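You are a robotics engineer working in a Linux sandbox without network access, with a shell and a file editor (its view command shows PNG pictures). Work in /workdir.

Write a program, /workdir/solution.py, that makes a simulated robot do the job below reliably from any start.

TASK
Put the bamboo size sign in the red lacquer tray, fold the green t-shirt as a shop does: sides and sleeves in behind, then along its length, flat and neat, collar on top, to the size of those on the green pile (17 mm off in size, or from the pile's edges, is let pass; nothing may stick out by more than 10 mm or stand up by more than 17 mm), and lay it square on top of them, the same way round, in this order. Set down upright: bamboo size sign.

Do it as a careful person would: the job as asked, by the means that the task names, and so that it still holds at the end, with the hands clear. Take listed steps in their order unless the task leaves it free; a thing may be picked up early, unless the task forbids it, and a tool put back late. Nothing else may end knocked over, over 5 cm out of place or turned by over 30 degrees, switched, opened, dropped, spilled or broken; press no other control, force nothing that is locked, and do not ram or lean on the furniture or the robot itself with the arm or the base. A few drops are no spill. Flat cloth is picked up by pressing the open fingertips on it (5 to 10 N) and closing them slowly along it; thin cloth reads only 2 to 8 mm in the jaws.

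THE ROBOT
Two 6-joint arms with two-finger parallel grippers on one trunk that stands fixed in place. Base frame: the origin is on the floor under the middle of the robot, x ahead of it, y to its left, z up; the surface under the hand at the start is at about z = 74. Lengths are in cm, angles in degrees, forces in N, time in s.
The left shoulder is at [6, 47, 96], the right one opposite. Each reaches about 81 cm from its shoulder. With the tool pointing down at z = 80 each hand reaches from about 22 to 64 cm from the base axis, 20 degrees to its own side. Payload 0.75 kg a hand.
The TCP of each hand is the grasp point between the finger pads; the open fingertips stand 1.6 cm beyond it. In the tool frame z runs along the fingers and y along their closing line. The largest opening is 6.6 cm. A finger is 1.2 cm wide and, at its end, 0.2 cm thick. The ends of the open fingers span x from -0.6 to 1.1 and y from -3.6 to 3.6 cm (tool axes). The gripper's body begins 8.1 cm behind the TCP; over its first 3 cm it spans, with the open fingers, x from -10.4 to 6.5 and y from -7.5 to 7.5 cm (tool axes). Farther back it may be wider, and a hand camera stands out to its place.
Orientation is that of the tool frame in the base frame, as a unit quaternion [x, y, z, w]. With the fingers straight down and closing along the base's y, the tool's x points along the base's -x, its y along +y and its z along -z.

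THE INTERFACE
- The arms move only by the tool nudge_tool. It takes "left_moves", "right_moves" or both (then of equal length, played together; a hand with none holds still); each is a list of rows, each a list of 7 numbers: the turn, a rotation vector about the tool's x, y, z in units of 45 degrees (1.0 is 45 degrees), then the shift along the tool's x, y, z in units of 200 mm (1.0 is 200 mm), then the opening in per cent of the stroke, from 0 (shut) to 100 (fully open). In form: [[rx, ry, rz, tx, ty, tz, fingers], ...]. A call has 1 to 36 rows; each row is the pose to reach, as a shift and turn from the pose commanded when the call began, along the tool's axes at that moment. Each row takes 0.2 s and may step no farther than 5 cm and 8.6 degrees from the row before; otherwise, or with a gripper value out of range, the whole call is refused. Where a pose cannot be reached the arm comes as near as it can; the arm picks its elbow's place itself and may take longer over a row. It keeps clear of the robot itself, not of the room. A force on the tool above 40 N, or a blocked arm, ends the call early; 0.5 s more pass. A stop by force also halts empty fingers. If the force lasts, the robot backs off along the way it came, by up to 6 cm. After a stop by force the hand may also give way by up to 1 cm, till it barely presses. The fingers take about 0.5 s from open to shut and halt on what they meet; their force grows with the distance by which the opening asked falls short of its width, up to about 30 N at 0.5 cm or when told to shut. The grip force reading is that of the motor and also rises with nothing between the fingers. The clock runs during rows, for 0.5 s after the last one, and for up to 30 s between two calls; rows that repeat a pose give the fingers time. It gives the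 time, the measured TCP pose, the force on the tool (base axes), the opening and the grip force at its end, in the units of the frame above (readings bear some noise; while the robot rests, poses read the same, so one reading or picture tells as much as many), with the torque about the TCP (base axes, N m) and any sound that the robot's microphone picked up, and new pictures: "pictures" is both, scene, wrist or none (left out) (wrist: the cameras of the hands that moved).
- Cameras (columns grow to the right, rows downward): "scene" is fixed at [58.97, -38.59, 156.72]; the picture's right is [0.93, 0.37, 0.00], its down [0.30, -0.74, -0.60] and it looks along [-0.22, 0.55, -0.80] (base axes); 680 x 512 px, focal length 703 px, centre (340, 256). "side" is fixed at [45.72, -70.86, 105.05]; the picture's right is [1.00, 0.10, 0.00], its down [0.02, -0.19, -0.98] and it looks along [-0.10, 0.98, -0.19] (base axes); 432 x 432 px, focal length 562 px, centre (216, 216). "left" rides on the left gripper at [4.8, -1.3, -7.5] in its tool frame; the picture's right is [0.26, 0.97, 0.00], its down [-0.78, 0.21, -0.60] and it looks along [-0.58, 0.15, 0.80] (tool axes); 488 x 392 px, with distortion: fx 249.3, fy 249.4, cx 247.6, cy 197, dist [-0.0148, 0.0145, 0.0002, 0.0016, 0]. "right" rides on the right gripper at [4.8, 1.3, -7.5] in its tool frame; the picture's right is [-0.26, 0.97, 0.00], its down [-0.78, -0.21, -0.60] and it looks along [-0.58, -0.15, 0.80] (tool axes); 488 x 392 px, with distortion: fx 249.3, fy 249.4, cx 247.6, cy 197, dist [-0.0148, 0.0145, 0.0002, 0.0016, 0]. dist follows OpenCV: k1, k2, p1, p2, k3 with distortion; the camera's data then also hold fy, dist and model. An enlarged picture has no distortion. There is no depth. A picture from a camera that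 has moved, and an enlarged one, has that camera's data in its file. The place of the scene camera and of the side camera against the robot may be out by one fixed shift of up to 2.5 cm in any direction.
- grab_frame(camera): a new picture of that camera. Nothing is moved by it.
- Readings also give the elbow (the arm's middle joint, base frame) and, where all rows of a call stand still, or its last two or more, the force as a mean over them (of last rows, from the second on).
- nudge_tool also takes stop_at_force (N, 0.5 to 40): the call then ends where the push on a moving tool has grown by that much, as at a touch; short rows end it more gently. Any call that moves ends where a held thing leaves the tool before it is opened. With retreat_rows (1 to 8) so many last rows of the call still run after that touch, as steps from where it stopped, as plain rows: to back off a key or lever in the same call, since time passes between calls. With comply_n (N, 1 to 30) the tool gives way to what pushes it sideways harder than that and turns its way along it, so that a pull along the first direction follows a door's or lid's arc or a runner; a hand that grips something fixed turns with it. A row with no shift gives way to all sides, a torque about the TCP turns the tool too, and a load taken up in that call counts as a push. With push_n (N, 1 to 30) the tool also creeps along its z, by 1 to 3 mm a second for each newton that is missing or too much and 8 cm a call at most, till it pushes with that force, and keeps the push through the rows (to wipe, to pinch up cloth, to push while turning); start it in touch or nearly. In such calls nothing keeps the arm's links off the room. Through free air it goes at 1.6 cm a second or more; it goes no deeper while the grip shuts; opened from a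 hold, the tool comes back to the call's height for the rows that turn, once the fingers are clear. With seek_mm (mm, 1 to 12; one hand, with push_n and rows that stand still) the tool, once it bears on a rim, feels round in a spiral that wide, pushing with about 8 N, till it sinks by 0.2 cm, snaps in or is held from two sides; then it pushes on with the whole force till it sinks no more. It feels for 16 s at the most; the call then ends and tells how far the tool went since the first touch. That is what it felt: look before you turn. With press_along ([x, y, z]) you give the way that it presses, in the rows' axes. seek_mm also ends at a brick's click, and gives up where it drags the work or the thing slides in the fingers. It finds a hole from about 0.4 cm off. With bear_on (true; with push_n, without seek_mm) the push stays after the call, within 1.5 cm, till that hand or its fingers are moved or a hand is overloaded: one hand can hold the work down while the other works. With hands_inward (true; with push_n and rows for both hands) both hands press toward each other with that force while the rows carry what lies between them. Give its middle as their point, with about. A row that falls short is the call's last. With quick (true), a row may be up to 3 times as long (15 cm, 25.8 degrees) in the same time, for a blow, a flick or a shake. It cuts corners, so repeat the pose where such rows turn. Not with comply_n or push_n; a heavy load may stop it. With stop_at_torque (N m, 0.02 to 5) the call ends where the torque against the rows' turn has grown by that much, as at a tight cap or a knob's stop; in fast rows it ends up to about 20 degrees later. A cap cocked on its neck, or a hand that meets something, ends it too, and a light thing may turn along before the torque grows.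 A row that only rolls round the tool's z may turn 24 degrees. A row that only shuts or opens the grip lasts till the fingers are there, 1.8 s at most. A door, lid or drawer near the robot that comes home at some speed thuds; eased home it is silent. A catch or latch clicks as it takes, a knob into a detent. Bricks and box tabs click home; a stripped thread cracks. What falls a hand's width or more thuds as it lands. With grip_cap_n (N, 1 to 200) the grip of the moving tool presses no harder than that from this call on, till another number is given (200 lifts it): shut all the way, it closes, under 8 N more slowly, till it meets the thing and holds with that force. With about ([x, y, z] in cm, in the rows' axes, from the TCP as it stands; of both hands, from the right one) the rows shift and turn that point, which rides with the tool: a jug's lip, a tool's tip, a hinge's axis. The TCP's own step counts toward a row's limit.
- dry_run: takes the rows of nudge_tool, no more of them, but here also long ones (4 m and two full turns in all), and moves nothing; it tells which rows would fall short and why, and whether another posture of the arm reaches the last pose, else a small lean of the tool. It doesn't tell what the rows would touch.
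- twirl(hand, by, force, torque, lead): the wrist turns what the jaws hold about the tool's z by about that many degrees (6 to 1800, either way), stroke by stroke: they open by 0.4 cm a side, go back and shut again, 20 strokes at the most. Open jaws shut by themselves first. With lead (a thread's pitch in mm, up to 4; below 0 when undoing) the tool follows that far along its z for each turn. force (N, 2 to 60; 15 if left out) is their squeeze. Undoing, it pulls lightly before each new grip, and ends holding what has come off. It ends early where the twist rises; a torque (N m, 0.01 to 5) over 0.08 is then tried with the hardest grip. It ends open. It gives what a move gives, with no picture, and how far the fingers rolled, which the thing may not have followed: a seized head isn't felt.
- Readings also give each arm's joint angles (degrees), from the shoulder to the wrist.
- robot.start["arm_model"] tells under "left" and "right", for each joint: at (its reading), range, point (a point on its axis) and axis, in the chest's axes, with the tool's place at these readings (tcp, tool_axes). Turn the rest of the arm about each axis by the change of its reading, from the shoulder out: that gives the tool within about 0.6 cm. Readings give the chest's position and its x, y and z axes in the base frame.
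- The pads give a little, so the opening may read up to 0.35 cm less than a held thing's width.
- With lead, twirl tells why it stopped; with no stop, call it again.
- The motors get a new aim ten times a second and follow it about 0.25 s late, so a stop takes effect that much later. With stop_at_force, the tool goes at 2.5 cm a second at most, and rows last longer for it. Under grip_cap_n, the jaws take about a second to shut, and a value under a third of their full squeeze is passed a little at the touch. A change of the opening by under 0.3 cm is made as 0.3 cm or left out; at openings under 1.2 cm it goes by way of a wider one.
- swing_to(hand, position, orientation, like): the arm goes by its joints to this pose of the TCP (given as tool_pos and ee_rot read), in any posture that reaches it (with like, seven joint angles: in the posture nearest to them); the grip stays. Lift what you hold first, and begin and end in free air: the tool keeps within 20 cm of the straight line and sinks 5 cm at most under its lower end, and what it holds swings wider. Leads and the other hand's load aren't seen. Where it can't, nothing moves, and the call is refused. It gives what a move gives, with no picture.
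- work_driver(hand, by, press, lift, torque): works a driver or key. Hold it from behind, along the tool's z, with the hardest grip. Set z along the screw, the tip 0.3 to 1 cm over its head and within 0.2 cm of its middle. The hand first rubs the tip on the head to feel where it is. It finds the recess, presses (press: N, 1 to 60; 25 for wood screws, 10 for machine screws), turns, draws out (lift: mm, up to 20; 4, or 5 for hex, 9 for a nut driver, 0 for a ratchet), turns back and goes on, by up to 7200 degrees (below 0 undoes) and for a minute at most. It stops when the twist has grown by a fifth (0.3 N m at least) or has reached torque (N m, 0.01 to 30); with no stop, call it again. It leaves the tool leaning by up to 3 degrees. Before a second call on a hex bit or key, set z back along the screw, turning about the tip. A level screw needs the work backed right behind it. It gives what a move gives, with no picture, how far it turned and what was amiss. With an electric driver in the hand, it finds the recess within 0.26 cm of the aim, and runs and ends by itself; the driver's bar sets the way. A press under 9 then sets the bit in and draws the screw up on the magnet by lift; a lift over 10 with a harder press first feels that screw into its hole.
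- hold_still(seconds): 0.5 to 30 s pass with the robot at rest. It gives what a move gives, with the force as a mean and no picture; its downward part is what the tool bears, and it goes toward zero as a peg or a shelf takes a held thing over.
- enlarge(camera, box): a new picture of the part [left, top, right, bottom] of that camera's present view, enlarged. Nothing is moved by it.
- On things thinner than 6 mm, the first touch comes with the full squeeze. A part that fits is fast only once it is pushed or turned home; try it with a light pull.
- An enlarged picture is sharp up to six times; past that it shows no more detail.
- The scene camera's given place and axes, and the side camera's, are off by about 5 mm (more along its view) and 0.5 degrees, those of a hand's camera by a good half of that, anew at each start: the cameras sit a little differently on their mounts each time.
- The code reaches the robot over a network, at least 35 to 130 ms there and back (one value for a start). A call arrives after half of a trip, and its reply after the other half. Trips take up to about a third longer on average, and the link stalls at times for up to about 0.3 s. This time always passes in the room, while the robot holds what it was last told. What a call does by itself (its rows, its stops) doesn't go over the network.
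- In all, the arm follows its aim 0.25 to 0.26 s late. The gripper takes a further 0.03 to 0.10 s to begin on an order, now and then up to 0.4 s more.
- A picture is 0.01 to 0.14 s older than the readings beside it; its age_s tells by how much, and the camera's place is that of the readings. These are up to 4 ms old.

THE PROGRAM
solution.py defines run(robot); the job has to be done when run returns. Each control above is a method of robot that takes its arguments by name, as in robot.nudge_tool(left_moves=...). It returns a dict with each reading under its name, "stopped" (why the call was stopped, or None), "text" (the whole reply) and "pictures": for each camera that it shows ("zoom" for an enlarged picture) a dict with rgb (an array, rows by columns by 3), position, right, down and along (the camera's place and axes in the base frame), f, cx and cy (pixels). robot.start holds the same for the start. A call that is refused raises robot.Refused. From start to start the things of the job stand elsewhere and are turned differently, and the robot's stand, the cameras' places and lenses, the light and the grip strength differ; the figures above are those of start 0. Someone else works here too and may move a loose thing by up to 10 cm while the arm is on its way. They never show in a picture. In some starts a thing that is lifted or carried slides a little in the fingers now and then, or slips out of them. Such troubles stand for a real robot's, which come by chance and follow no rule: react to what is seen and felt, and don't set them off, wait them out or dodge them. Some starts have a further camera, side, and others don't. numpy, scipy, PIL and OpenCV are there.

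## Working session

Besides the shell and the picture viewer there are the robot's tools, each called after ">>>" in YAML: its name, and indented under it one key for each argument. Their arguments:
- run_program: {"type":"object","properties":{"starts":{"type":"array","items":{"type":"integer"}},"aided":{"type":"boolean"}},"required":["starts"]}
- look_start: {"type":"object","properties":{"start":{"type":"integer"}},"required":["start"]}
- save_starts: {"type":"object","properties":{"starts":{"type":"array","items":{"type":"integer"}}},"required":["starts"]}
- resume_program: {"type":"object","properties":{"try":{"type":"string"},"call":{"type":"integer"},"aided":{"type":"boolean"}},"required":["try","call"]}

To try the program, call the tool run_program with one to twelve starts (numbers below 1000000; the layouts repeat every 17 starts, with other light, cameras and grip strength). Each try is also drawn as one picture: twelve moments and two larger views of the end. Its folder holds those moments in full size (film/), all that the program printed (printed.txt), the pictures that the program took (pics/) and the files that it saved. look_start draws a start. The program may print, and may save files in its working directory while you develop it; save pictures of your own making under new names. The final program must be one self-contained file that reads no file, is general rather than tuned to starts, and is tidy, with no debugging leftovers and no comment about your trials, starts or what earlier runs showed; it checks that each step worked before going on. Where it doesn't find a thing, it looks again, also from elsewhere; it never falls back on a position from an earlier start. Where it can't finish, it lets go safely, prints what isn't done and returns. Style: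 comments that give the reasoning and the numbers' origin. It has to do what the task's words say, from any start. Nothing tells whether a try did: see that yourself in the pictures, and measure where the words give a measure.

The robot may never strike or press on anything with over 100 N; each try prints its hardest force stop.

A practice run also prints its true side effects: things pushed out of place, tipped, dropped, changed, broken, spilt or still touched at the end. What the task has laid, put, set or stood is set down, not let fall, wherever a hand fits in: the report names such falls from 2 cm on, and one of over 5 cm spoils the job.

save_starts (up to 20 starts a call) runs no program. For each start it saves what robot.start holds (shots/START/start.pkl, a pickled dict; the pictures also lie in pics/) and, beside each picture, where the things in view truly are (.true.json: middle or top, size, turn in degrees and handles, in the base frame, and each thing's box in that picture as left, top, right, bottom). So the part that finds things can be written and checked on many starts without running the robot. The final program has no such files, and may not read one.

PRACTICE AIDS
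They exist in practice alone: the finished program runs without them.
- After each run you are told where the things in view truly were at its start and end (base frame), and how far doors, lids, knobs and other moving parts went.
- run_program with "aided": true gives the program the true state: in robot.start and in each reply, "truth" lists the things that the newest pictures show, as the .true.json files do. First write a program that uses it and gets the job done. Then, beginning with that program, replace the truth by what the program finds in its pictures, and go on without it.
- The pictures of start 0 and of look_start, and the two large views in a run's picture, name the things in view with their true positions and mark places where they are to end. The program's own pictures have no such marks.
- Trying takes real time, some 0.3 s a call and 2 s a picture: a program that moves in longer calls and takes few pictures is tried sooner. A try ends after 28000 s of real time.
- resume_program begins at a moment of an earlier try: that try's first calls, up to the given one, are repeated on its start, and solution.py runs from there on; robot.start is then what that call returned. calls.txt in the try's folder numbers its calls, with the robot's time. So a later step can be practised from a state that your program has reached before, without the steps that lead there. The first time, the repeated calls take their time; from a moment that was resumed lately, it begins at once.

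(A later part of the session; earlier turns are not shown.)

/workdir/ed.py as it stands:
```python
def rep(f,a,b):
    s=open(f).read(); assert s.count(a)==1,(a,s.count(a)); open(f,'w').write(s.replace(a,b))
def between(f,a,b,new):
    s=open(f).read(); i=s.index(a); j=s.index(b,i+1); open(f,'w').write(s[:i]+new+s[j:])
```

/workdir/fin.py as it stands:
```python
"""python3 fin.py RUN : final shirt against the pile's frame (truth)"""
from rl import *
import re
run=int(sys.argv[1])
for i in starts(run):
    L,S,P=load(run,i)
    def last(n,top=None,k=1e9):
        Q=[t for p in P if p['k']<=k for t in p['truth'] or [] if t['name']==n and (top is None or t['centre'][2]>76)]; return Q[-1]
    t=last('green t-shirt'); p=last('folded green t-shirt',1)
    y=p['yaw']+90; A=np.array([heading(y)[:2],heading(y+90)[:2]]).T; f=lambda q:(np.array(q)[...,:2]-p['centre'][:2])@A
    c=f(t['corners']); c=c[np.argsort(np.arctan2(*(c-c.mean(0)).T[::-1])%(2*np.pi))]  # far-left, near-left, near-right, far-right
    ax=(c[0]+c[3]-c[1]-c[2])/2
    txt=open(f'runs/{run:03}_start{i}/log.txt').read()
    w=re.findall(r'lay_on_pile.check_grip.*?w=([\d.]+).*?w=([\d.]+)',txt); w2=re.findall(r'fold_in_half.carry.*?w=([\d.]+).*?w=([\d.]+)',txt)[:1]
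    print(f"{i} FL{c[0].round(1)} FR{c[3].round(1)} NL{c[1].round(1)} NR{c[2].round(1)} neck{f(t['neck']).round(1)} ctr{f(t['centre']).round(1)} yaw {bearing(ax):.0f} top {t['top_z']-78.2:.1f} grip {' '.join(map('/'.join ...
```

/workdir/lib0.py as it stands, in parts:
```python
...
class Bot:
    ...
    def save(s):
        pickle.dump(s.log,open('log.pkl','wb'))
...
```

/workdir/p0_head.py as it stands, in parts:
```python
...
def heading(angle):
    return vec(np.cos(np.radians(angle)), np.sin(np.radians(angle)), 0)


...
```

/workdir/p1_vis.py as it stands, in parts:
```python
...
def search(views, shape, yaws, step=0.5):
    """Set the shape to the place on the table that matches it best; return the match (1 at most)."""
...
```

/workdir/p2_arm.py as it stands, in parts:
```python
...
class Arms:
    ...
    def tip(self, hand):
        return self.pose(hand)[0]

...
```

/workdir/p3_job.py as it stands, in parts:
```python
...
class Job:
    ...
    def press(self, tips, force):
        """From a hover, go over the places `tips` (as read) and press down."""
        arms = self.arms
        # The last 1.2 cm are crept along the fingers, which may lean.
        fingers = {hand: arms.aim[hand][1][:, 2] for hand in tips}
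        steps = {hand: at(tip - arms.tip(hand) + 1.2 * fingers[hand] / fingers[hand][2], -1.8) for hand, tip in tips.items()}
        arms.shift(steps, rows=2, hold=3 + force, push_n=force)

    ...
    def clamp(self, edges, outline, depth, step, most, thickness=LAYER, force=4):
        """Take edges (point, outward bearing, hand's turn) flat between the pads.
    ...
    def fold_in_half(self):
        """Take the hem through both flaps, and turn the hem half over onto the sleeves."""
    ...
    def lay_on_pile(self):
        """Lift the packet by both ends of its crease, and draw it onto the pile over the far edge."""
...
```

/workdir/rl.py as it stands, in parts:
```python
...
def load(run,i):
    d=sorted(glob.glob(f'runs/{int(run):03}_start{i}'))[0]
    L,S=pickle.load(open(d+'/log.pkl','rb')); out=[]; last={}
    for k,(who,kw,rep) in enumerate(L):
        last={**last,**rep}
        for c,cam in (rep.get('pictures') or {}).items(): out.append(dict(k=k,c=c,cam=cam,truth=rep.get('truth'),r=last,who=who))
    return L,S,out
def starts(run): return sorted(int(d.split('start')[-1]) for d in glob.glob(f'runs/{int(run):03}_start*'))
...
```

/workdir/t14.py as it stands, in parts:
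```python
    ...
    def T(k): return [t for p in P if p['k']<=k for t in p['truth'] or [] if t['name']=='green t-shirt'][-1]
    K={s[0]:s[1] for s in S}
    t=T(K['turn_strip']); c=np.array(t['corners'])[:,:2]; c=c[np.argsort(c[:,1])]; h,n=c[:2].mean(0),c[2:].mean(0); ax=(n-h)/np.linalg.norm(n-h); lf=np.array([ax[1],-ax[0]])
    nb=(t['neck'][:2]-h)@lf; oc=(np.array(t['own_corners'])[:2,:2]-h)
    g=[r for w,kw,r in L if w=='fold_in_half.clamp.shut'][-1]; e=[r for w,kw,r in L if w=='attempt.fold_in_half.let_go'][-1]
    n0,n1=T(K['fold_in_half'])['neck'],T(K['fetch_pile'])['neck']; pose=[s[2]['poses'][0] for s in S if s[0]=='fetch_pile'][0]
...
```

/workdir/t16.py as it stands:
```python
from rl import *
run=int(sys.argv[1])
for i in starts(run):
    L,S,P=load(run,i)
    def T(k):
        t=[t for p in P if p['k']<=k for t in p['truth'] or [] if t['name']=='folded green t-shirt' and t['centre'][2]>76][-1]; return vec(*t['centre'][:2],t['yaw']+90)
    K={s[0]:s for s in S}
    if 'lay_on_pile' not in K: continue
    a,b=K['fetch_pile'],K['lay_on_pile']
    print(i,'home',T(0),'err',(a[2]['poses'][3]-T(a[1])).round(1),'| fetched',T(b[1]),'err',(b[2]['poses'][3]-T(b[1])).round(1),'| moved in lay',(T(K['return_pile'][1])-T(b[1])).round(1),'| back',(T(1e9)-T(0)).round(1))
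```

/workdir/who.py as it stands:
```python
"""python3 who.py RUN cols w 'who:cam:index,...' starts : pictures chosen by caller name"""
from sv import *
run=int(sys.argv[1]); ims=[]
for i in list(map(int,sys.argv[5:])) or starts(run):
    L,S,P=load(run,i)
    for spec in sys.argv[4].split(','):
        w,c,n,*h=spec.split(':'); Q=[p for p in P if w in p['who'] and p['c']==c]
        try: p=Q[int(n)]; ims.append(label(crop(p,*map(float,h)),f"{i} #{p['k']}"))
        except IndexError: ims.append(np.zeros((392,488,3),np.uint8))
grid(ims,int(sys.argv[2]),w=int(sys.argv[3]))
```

```bash
cd /workdir && cp p3_job.py old/p3_job_017.py && python3 - <<'E'
from ed import *
rep('fin.py',"t=last('green t-shirt'); p=last('folded green t-shirt',1)","""K={s[0]:s[1] for s in S}
    if 'check_pile' not in K: continue
    k=K['check_pile'] if len(sys.argv)>2 else 1e9
    t=last('green t-shirt',None,k); p=last('folded green t-shirt',1,k)""")
E
python3 fin.py 17 before; echo; python3 fin.py 17 | head -5 | cut -c1-130; python3 ends.py 17 5 lay_on_pile.look:left:0; sed -n '/== fold_first/,$p' runs/017_start211/log.txt | cut -c1-200; sed -n '/== fold_second/,$p' runs/017_start212/log.txt | grep -v TEXT | cut -c1-330 | head -40
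```

```text
200 FL[6.1 9.8] FR[ 6.3 -8.2] NL[-13.2   8.8] NR[-13.4  -8.3] neck[ 7.1 -0.3] ctr[-4.2  0.6] yaw 2 top 3.5 grip 0.86/0.79 hem 0.33/0.57
201 FL[7.  9.1] FR[ 7.3 -7.8] NL[-12.    8.9] NR[-11.9  -8.9] neck[7.8 0.1] ctr[-3.1  0.1] yaw 2 top 3.4 grip 1.01/1.04 hem 0.42/0.64
202 FL[7.5 9.8] FR[ 8.2 -8.9] NL[-11.1   8.5] NR[-11.3  -8.6] neck[9.1 0.1] ctr[-2.  -0.2] yaw 2 top 3.7 grip 0.8/0.85 hem 0.38/0.38
203 FL[4.9 9.9] FR[ 7.  -7.7] NL[-13.2   9. ] NR[-12.7  -9.3] neck[7.2 1.3] ctr[-4.2 -0.2] yaw 4 top 2.9 grip 0.98/0.85 hem 0.37/0.35
204 FL[7.6 9.7] FR[ 8.3 -7.9] NL[-11.8   8. ] NR[-11.5  -7.9] neck[9.  0.7] ctr[-2.3  0.4] yaw 3 top 3.3 grip 0.78/0.78 hem 0.27/0.31
205 FL[8.6 9.7] FR[10.7 -6.7] NL[-11.3   8.1] NR[-10.   -8.6] neck[10.2  1. ] ctr[-1.6  0.5] yaw 5 top 3.0 grip 0.9/0.7 hem 0.26/0.29
206 FL[ 7.9 10.4] FR[ 9.7 -8.4] NL[-10.9   8.6] NR[-10.4  -8.6] neck[10.1  1. ] ctr[-1.3  0.3] yaw 3 top 3.0 grip 0.76/0.88 hem 0.28/0.36
208 FL[10.1  7.4] FR[  6.6 -11.2] NL[-9.7  8.5] NR[-11.1  -8.5] neck[ 9.4 -1.7] ctr[-1.3 -0.8] yaw -6 top 4.4 grip 0.84/0.79 hem 0.34/0.35
214 FL[8.4 9.6] FR[ 8.4 -8. ] NL[-11.2   8.7] NR[-10.6  -8.4] neck[9.1 2. ] ctr[-1.7  0.8] yaw 2 top 3.0 grip 0.83/0.76 hem 0.32/0.25
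216 FL[ 4.6 11.5] FR[ 7.7 -6.4] NL[-13.3   8.2] NR[-11.8  -8.1] neck[7.3 3. ] ctr[-3.6  1.5] yaw 8 top 3.3 grip 0.76/0.79 hem 0.32/0.34

200 FL[ 5.9 10.1] FR[ 8.9 -5.3] NL[-13.3   8.5] NR[-12.4  -8.8] neck[7.4 0.3] ctr[-3.9  0.6] yaw 7 top 3.4 grip 0.86/0.79 hem 0.33
201 FL[7. 9.] FR[ 7.  -7.9] NL[-12.    9.1] NR[-11.9  -8.9] neck[7.6 0. ] ctr[-3.2  0.2] yaw 1 top 3.4 grip 1.01/1.04 hem 0.42/0.6
202 FL[ 7.5 10. ] FR[ 9.  -7.2] NL[-11.2   8.6] NR[-9.8 -8.8] neck[9.3 1. ] ctr[-1.6  0.5] yaw 5 top 4.2 grip 0.8/0.85 hem 0.38/0.
203 FL[4.8 9.9] FR[ 6.9 -7.6] NL[-13.2   9.2] NR[-13.1  -9.1] neck[7.1 1.3] ctr[-4.3 -0.2] yaw 3 top 2.9 grip 0.98/0.85 hem 0.37/0
204 FL[ 7.7 10.1] FR[ 9.4 -7. ] NL[-10.7   8.9] NR[-10.   -8.1] neck[9.5 1.3] ctr[-1.8  0.6] yaw 4 top 3.5 grip 0.78/0.78 hem 0.27
== fold_first_side (after call 34) cpu=1.8
  # part [41.91, -30.86, 88.76] 0.9
  # part [43.76, -29.77, 90.2] 1.0
[35] pinch.hover.travel t=38.7 | l [32.5, 8.4, 83.7] F=[-4, 6, 0] w=3.61 g=0 | r [34.7, -26.2, 84.4] F=[1, 0, 2] w=3.64 g=0
[36] fold_first_side.pinch.hover t=40.1 | l [32.9, 7.6, 77.3] F=[2, 0, 3] w=3.61 g=0 | r [34.9, -25.9, 77.3] F=[1, 1, 2] w=3.64 g=0
  # hand error left [0.13, -0.84, -0.28, 0.58, -0.75, -1.3] [0.26] 238.0
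  # hand error right [-0.17, 0.41, 0.2, 0.28, -0.63, 0.67] [0.08] 231.0
[39] pinch.press.shift t=43.2 | l [32.1, 8.8, 74.5] F=[-2, 0, 9] w=3.61 g=0 | r [35.1, -26.5, 74.3] F=[-1, 0, 9] w=3.55 g=0
[40] fold_first_side.pinch.shut t=45.8 | l [32.4, 8.7, 74.4] F=[1, -2, 11] w=0.3 g=33 | r [35.2, -26.5, 74.2] F=[0, -1, 9] w=0.2 g=33
[41] fold_first_side.pinch.check_grip t=46.6 | l [32.4, 8.7, 74.4] F=[1, 0, 11] w=0.3 g=33 | r [35.2, -26.5, 74.2] F=[0, 0, 10] w=0.2 g=33
[42] fold_first_side.carry.reach t=50.0 | l [23.4, 10.0, 111.6] F=[0, -1, -3] w=0.3 g=33 | r [23.2, -27.0, 112.6] F=[1, 0, -3] w=0.2 g=33
[43] fold_first_side.carry.reach t=55.3 | l [60.7, 9.9, 75.5] F=[3, -3, 1] w=0.29 g=32 | r [60.2, -26.2, 75.1] F=[-8, -3, 3] w=0.2 g=33
[44] attempt.fold_first_side t=57.1 | l [60.7, 10.1, 75.3] F=[-10, 7, 1] w=2.38 g=0 | r [60.1, -26.3, 75.1] F=[-3, -2, 1] w=2.38 g=0
[46] attempt.fold_first_side.reach t=58.7 | l [62.7, 10.6, 80.7] F=[0, 1, -3] w=2.38 g=0 | r [62.5, -26.8, 81.6] F=[6, 4, -2] w=2.38 g=0
[47] fold_first_side.look.travel t=61.0 | l [30.8, 38.3, 115.2] F=[0, -1, -4] w=6.6 g=0 | r [40.2, -37.1, 113.1] F=[0, 1, -4] w=6.58 g=0
== fold_second_side (after call 50) cpu=2.4
  # part [60.13, -25.59, 101.76] 1.0
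  # part [46.35, -28.61, 67.25] 0.9
  # far [16.72, -0.61]
  # FAILED the first side hasn't come to lie on its fold line
[51] look.travel t=62.7 | l [30.8, 38.3, 115.3] F=[1, -2, -2] w=6.6 g=0 | r [40.2, -37.1, 113.1] F=[0, 1, -2] w=6.58 g=0
== return_pile (after call 54) cpu=2.6
== fold_second_side (after call 50) cpu=2.4
  # part [57.7, -29.16, 94.94] 1.0
  # part [57.27, -28.86, 94.75] 1.0
  # far [7.28, 9.02]
[51] clamp.hover.travel t=66.9 | l [29.8, 1.4, 83.5] F=[-4, 8, 0] w=4.59 g=0 | r [40.9, -28.3, 84.5] F=[1, 0, 2] w=4.59 g=0
[52] fold_second_side.clamp.hover t=68.3 | l [30.1, 0.8, 77.1] F=[2, -1, 4] w=4.59 g=0 | r [41.1, -28.2, 77.4] F=[1, 1, 3] w=4.59 g=0
  # hand error left [-0.51, -0.23, 0.17, -1.98, -0.37, 2.07] [0.0] 248.0
  # hand error right [0.78, 0.34, -0.03, 0.64, 0.84, -2.12] [0.0] 163.0
[55] clamp.press.shift t=70.8 | l [30.2, 1.0, 74.2] F=[-1, 1, 8] w=4.59 g=0 | r [40.0, -28.5, 74.3] F=[-4, -3, 12] w=4.62 g=1
[56] fold_second_side.clamp.shut t=73.1 | l [32.1, 1.8, 74.1] F=[-3, 1, 8] w=0.56 g=4 | r [42.1, -28.1, 74.5] F=[-6, -2, 5] w=0.2 g=29
[59] attempt.fold_second_side.check_grip t=74.1 | l [32.2, 1.8, 74.1] F=[-4, 2, 6] w=0.56 g=4 | r [42.2, -28.1, 74.5] F=[-5, -2, 4] w=0.2 g=30
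[60] fold_second_side.carry.reach t=77.1 | l [54.6, 4.1, 81.5] F=[-7, 4, 1] w=0.25 g=29 | r [51.4, -27.6, 77.8] F=[-12, -4, 1] w=0.2 g=29
  # lag [0.17, -0.22, 0.19] [0.2, 0.17, -0.2]
[61] fold_second_side.carry.reach t=78.4 | l [58.2, 4.1, 76.3] F=[-9, 6, 3] w=0.25 g=29 | r [53.3, -27.5, 75.8] F=[-8, -3, 2] w=0.2 g=30
  # ends [-0.38, -0.12, -0.07] [0.09, -0.17, 0.07]
[62] attempt.fold_second_side.let_go t=79.8 | l [58.3, 4.1, 76.4] F=[-8, 5, 2] w=2.44 g=0 | r [53.3, -27.4, 75.8] F=[-2, -1, 1] w=2.41 g=0
[64] fold_second_side.let_go.shift t=81.0 | l [62.0, 3.1, 77.1] F=[2, -1, 4] w=2.44 g=0 | r [56.7, -27.1, 76.0] F=[-14, -4, 2] w=2.41 g=0
[65] fold_second_side.let_go.shift t=82.2 | l [62.0, 3.3, 81.2] F=[-2, 0, -4] w=2.44 g=0 | r [57.1, -27.1, 81.4] F=[1, 0, -4] w=2.41 g=0
[66] fold_second_side.look.travel t=84.8 | l [30.7, 38.8, 115.6] F=[-1, 0, -4] w=6.61 g=0 | r [39.9, -36.8, 113.5] F=[0, 0, -4] w=6.58 g=0
  # find t-shirt with its sides folded in 0.85 [56.0, -28.9, 90.0]
  # strip [56.23, -28.73, 92.05] [16.42, 16.47]
== turn_strip (after call 70) cpu=3.0
  # find t-shirt with its sides folded in 0.85 [56.0, -28.9, 90.0]
  # strip [56.23, -28.73, 92.05] [16.42, 16.47]
[71] slide.hover.travel t=87.8 STOP=stopped in row 8 (right hand): the force on the tool passed its limit at 40 N (the readings are from after the stop); the commanded pose is now the measured one | l [52.8, -1.0, 83.5] F=[8, -9, -1] w=0.0 g=22 | r [58.7, -26.2, 84.8] F=[-1, 0, 4] w=0.0 g=0
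  # MISSED a hand has met something
[72] attempt.put_back t=88.7 | l [52.6, -0.9, 83.0] F=[9, -11, -2] w=2.49 g=0 | r [58.7, -26.2, 84.7] F=[3, 1, 4] w=2.49 g=0
[73] attempt.put_back.shift t=90.1 | l [52.5, -0.8, 91.2] F=[0, -1, -4] w=2.49 g=0 | r [58.4, -26.3, 92.5] F=[0, 0, -3] w=2.49 g=0
[74] attempt.look.travel t=92.3 | l [30.7, 39.5, 115.7] F=[1, -1, -4] w=6.58 g=0 | r [39.9, -37.2, 113.7] F=[3, 2, -1] w=6.61 g=0
  # find t-shirt with its sides folded in 0.86 [56.0, -28.9, 90.0]
  # strip [56.25, -28.73, 92.22] [16.41, 16.47]
[78] slide.hover.travel t=94.8 | l [53.2, -1.2, 84.9] F=[-9, 10, 0] w=0.0 g=22 | r [58.8, -26.2, 84.7] F=[-28, -12, 2] w=0.0 g=22
[79] turn_strip.slide.hover t=95.9 STOP=stopped in row 3 (right hand): the force on the tool passed its limit at 47 N (the readings are from after the stop); the commanded pose is now the measured one | l [53.2, -1.2, 82.3] F=[3, -4, -3] w=0.0 g=22 | r [58.8, -26.0, 84.7] F=[-9, -2, 3] w=0.0 g=0
  # MISSED a hand has met something
[80] attempt.put_back t=97.7 | l [53.2, -1.2, 82.4] F=[0, -2, -4] w=2.49 g=0 | r [58.8, -26.0, 84.7] F=[3, 3, 3] w=2.49 g=0
[81] attempt.put_back.shift t=99.1 | l [53.1, -1.1, 91.2] F=[1, -1, -3] w=2.49 g=0 | r [58.6, -26.0, 92.2] F=[0, 1, -3] w=2.49 g=0
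[82] attempt.look.travel t=101.3 | l [30.4, 39.8, 115.9] F=[-1, -1, -4] w=6.58 g=0 | r [40.0, -37.1, 113.7] F=[4, 2, 2] w=6.58 g=0
  # find t-shirt with its sides folded in 0.85 [56.0, -28.9, 90.0]
  # strip [56.23, -28.72, 92.28] [16.4, 16.46]
[86] slide.hover.travel t=104.1 STOP=stopped in row 8 (right hand): the force on the tool passed its limit at 40 N (the readings are from after the stop); the commanded pose is now the measured one | l [52.7, -1.3, 85.5] F=[10, -12, -1] w=0.0 g=22 | r [58.9, -26.1, 84.8] F=[4, 2, 4] w=0.0 g=0
```

View /workdir/v/a.jpg

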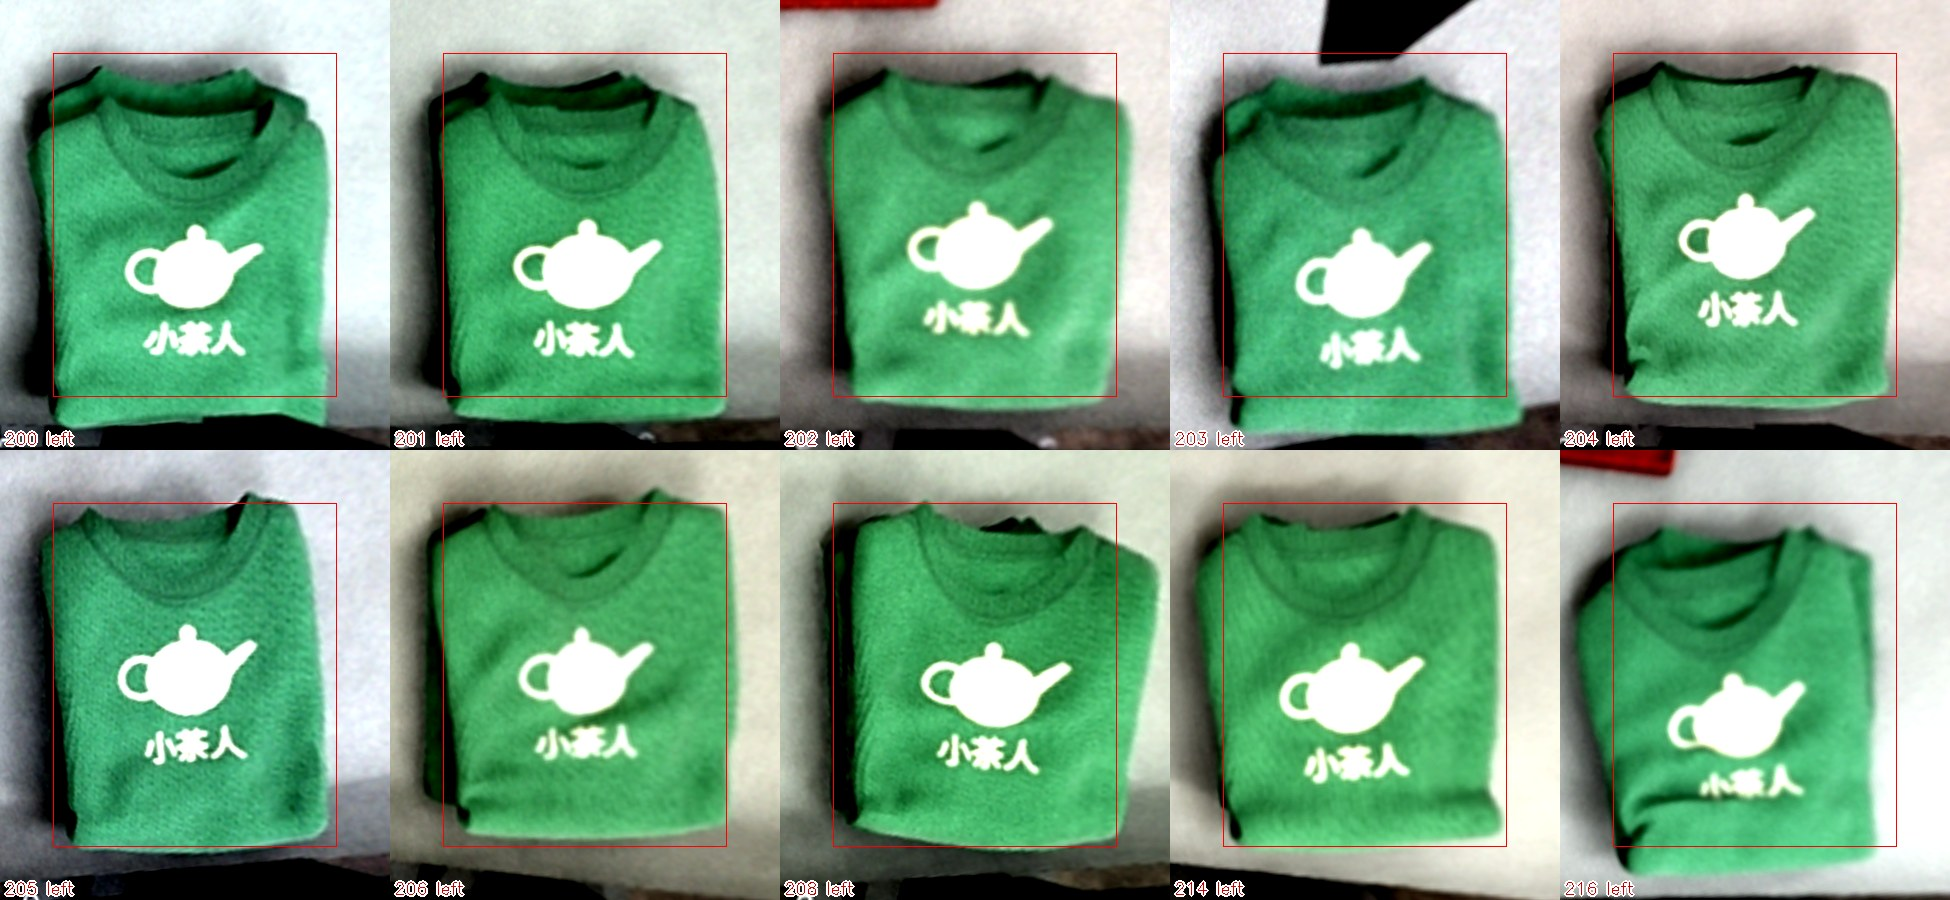

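```bash
cd /workdir && python3 t16.py 17; cat > t21.py <<'E'
"""half fold and laying against the truth"""
from rl import *
import re
run=int(sys.argv[1])
for i in starts(run):
    L,S,P=load(run,i); K={s[0]:s for s in S}
    if 'return_pile' not in K or 'lay_on_pile' not in K: continue
    txt=open(f'runs/{run:03}_start{i}/log.txt').read()
    def T(k,n='green t-shirt'): return [t for p in P if p['k']<=k for t in p['truth'] or [] if t['name']==n and (n[0]=='g' or t['centre'][2]>76)][-1]
    W=lambda n,j=-1:[k for k,l in enumerate(L) if l[0]==n and 'camera' not in l[1]][j]
    mid=lambda k:((tip(L[k][2],'left')+tip(L[k][2],'right'))/2)
    o=f'{i} '
    m=re.search(r'# collar (\S+) (\[.*?\]) (\S+) (\[.*?\]) (\[.*?\])',txt)
    if m:
        k=[p['k'] for p in P if p['who'].endswith('fold_in_half.view')][-1]; n=np.array(T(k)['neck'])
        o+=f"collar {m[1]} {m[2]} ax {m[3]} err {(eval(m[2])[:2]-n[:2]).round(1)} | "
    t=T(K['fetch_pile'][1]); n=np.array(t['neck']); c=np.array(t['corners']); cr=c[np.argsort(c[:,0])[2:]].mean(0); h=np.array(t['own_corners'])[:2].mean(0)
    o+=f"land-neck {(mid(W('attempt.fold_in_half.let_go'))-n)[:2].round(1)} hem-neck {(h-n)[:2].round(1)} len {cr[0]-n[0]:.1f}"
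    o+=f" | press {mid(W('clamp.press.shift'))[0]-cr[0]:.1f} shut {mid(W('lay_on_pile.clamp.shut'))[0]-cr[0]:.1f}"
    k2=K.get('check_pile',K['return_pile'])[1]; p=T(k2,'folded green t-shirt'); y=p['yaw']+90; A=np.array([heading(y)[:2],heading(y+90)[:2]]).T; f=lambda q:(np.array(q)[...,:2]-p['centre'][:2])@A
    near=lambda t:float(np.sort(f(t['corners'])[:,0])[:2].mean().round(1)); k0=W('attempt.lay_on_pile.let_go'); k1=max(k for k,l in enumerate(L) if l[0].startswith('lay_on_pile.let_go'))+2
    o+=f" | rel {f(mid(k0)).round(1)} z {mid(k0)[2]:.1f} near {[near(T(k)) for k in (k0-1,k1,k2)]} neck {[float(f(T(k)['neck'])[0].round(1)) for k in (k0-1,k1,k2)]}"
    print(o)
E
python3 t21.py 17; python3 t21.py 16
```

```text
200 home [33.2 31.   0. ] err [0.1 0.5 0.5] | fetched [33.2 23.3  0. ] err [ 0.   0.5 -0.5] | moved in lay [0.  0.1 0. ] | back [ 0.1 -0.6  0. ]
201 home [32.7 30.1  1. ] err [-0.3  0.3  0.3] | fetched [32.6 23.  -1. ] err [-0.4  0.2  0.2] | moved in lay [0. 0. 0.] | back [ 0.3  0.  -2. ]
202 home [33.4 30.4  5. ] err [-0.3 -0.1  0.3] | fetched [33.4 22.9  0. ] err [-0.3 -0.1  0.7] | moved in lay [0. 0. 0.] | back [ 0.   0.1 -2. ]
203 home [38.7 31.5 -4. ] err [-0.4 -0.2  0.5] | fetched [37.7 22.7 -9. ] err [-0.4 -0.2 -0.2] | moved in lay [0. 0. 0.] | back [ 0.7 -0.7 -2. ]
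204 home [33.5 31.7  3. ] err [ 0.2 -0.   0.1] | fetched [33.7 23.1  2. ] err [ 0.2  0.1 -0.5] | moved in lay [0. 0. 0.] | back [ 0.1 -0.6  0. ]
205 home [33. 30. -3.] err [0.  0.3 0.3] | fetched [32.7 23.3 -4. ] err [ 0.   0.3 -0. ] | moved in lay [0. 0. 0.] | back [ 0.2 -0.2 -1. ]
206 home [33.4 33.3  5. ] err [ 0.6 -0.5  0.8] | fetched [34.1 23.1  6. ] err [ 0.6 -0.2 -0.1] | moved in lay [0. 0. 0.] | back [-0.6  0.5  4. ]
208 home [33.4 30.6  1. ] err [ 0.6 -0.2  1. ] | fetched [33.1 22.9 -3. ] err [ 0.8 -0.2  0.8] | moved in lay [0. 0. 0.] | back [ 0.1  0.1 -2. ]
214 home [38.1 29.9  7. ] err [0.2 0.2 0.6] | fetched [38.2 23.5  6. ] err [0.2 0.2 0.5] | moved in lay [0. 0. 0.] | back [-0.4  0.   2. ]
216 home [38.7 30.6 -1. ] err [-0.2  0.   0.4] | fetched [38.7 23.5 -1. ] err [-0.1 -0.1 -0.2] | moved in lay [0.1 0.  0. ] | back [ 0.3 -0.9  1. ]
200 collar 0.82 [26.74, 0.04, 182.24] ax 180.8 err [-1.   1.1] | land-neck [2.4 1.6] hem-neck [-1.3  0.7] len 19.5 | press -1.0 shut -4.1 | rel [-7.9  0.9] z 80.5 near [-8.4, -13.2, -13.3] neck [7.6, 7.2, 7.1]
201 collar 0.99 [26.14, -0.44, 184.36] ax 181.0 err [-1.6 -0.2] | land-neck [ 1.9 -0.2] hem-neck [-1.7 -1.6] len 19.3 | press -0.7 shut -3.9 | rel [-7.6  0.2] z 80.4 near [-7.5, -12.0, -12.0] neck [8.4, 7.8, 7.8]
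202 collar 0.88 [28.85, -1.18, 182.79] ax 183.19 err [-1.  -1.1] | land-neck [ 2.4 -1.1] hem-neck [-1.3 -1.4] len 18.9 | press 0.1 shut -3.0 | rel [-7.6  0.1] z 80.5 near [-7.7, -11.2, -11.2] neck [9.4, 9.1, 9.1]
203 collar 0.94 [25.85, -2.08, 184.0] ax 183.18 err [-1.6 -1.4] | land-neck [ 1.4 -1.4] hem-neck [-1.6 -1.5] len 18.8 | press -0.7 shut -3.9 | rel [-7.5  0.5] z 80.5 near [-8.6, -13.0, -12.9] neck [7.3, 7.2, 7.2]
204 collar 0.86 [26.66, -0.47, 179.31] ax 179.78 err [-0.6 -0.2] | land-neck [ 2.6 -0.1] hem-neck [-1.2 -0.7] len 19.9 | press -0.7 shut -3.8 | rel [-7.4  0.5] z 80.5 near [-7.7, -11.6, -11.7] neck [9.2, 9.0, 9.0]
205 collar 0.99 [25.95, -1.5, 180.96] ax 181.01 err [-1.1  0.4] | land-neck [2.3 0.5] hem-neck [-0.1  0.6] len 20.5 | press -0.6 shut -3.6 | rel [-7.3  0.3] z 80.4 near [-8.0, -11.1, -10.7] neck [10.6, 10.2, 10.2]
206 collar 1.0 [26.63, 0.09, 177.65] ax 176.67 err [-1.  -0.5] | land-neck [ 2.3 -0.5] hem-neck [-0.8 -0.2] len 19.9 | press -0.6 shut -3.7 | rel [-7.1 -0. ] z 80.4 near [-7.2, -10.6, -10.6] neck [10.2, 10.1, 10.1]
208 collar 0.92 [26.5, -0.87, 179.54] ax 179.86 err [-0.5 -1.5] | land-neck [ 2.6 -1.6] hem-neck [-1.4 -1.7] len 19.5 | press -0.3 shut -3.3 | rel [-6.4  0.1] z 80.4 near [-6.8, -10.1, -10.4] neck [10.6, 9.5, 9.4]
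214 collar 0.99 [26.85, -1.64, 185.15] ax 183.26 err [-1.2 -0.7] | land-neck [ 2.  -0.4] hem-neck [-1.6 -1.3] len 19.1 | press -0.3 shut -3.2 | rel [-6.9 -0.3] z 80.2 near [-7.4, -10.9, -10.9] neck [9.3, 9.1, 9.1]
216 collar 0.97 [25.88, -1.41, 182.41] ax 181.65 err [-0.9  0.5] | land-neck [2.7 1.1] hem-neck [-1.4 -0. ] len 19.1 | press -0.3 shut -3.5 | rel [-7.6  0.4] z 80.6 near [-8.1, -12.3, -12.6] neck [7.7, 7.3, 7.3]
100 land-neck [ 3.4 -1.1] hem-neck [-0.6 -1. ] len 20.3 | press -0.7 shut -3.9 | rel [-7.9 -0.3] z 80.3 near [-8.4, -12.6, -12.5] neck [9.2, 8.6, 8.6]
102 land-neck [ 4.4 -1.7] hem-neck [ 1.3 -1.9] len 20.8 | press -0.9 shut -3.9 | rel [-8.   0.1] z 80.0 near [-8.8, -11.6, -11.9] neck [10.2, 9.7, 9.7]
103 land-neck [4. 1.] hem-neck [2.5 0.6] len 21.2 | press -1.1 shut -4.1 | rel [-8.3 -0. ] z 80.4 near [-9.4, -12.7, -12.7] neck [11.2, 9.9, 9.9]
104 land-neck [ 3.4 -0.7] hem-neck [ 1.4 -3.2] len 20.4 | press 0.1 shut -2.7 | rel [-8.4  0.1] z 80.2 near [-8.9, -11.8, -11.5] neck [10.3, 9.7, 9.6]
105 land-neck [4.8 0.1] hem-neck [ 2.3 -1.1] len 20.8 | press 0.2 shut -2.9 | rel [-8.2  0.7] z 80.1 near [-8.5, -11.1, -11.1] neck [10.6, 10.5, 10.5]
106 land-neck [ 3.6 -2.3] hem-neck [ 0.3 -2.4] len 20.6 | press -1.1 shut -4.3 | rel [-7.8 -0.1] z 80.3 near [-8.5, -11.8, -12.8] neck [8.5, 8.6, 8.6]
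107 land-neck [ 4.4 -0.3] hem-neck [1.6 0.4] len 20.8 | press -0.5 shut -3.6 | rel [-7.8  0.1] z 80.4 near [-8.0, -11.5, -11.6] neck [10.5, 9.8, 9.8]
108 land-neck [ 3.7 -3.2] hem-neck [ 1.1 -4.8] len 20.5 | press -0.6 shut -3.9 | rel [-8.3  0.1] z 80.2 near [-8.7, -12.1, -12.1] neck [10.0, 9.2, 9.2]
109 land-neck [ 4.2 -0.8] hem-neck [ 1.1 -1.3] len 20.8 | press -0.4 shut -2.6 | rel [-8.2 -0.5] z 80.3 near [-9.7, -11.8, -12.6] neck [10.5, 9.4, 9.1]
110 land-neck [3.7 0.6] hem-neck [ 1.4 -0.5] len 20.5 | press -0.1 shut -3.2 | rel [-7.4  0.5] z 80.5 near [-7.7, -10.3, -10.4] neck [11.5, 11.3, 11.2]
112 land-neck [ 4.5 -2.8] hem-neck [ 1.8 -3.8] len 20.7 | press -0.5 shut -3.4 | rel [-7.4 -0.8] z 80.6 near [-8.4, -11.5, -11.8] neck [10.0, 9.9, 9.8]
```

```bash
cd /workdir && cat sv.py | head -20; python3 who.py 17 4 480 'slide.look:left:0,pinch.hover:left:0,pinch.hover:right:0,first_side.snap:side:0,first_side.look:left:0,first_side.look:right:0,first_side.look:scene:0' 211; cp v/a.jpg v/b.jpg; python3 who.py 17 4 480 'second_side.look:left:0,second_side.look:scene:0,second_side.snap:side:0,second_side.look:right:0' 212; python3 -c "
from PIL import Image; import numpy as np
Image.fromarray(np.vstack([np.array(Image.open(f)) for f in ('v/b.jpg','v/a.jpg')])).save('v/c.jpg',quality=85)"
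```

```text
"""python3 sv.py RUN START cols w k1 k2 ... : pictures of calls; side/scene cropped about the green"""
from rl import *
def crop(p,half=19):
    im=p['cam']['rgb']
    if p['c'] in HANDS: return im
    T=[t for t in p['truth'] or [] if t['name']=='green t-shirt']
    c=np.array(T[0]['centre']) if T else vec(38,5,78)
    u,v=project(p['cam'],c+[0,0,3]); d=(c-p['cam']['position'])@p['cam']['along']; r=int(half*p['cam']['f']/d); q=int(r*.8)
    im=np.pad(im,((300,300),(300,300),(0,0)))[int(v)+300-q:int(v)+300+q,int(u)+300-r:int(u)+300+r]
    return cv2.resize(im,(488,392),interpolation=cv2.INTER_CUBIC)
if __name__=='__main__':
    L,S,P=load(sys.argv[1],int(sys.argv[2])); K=list(map(int,sys.argv[5:]))
    if not K: print([(p['k'],p['c']) for p in P])
    else: grid([label(crop(p),f"{p['k']} {p['c']} {p['who'][-22:]}") for k in K for p in P if p['k']==k],int(sys.argv[3]),w=int(sys.argv[4]))
```

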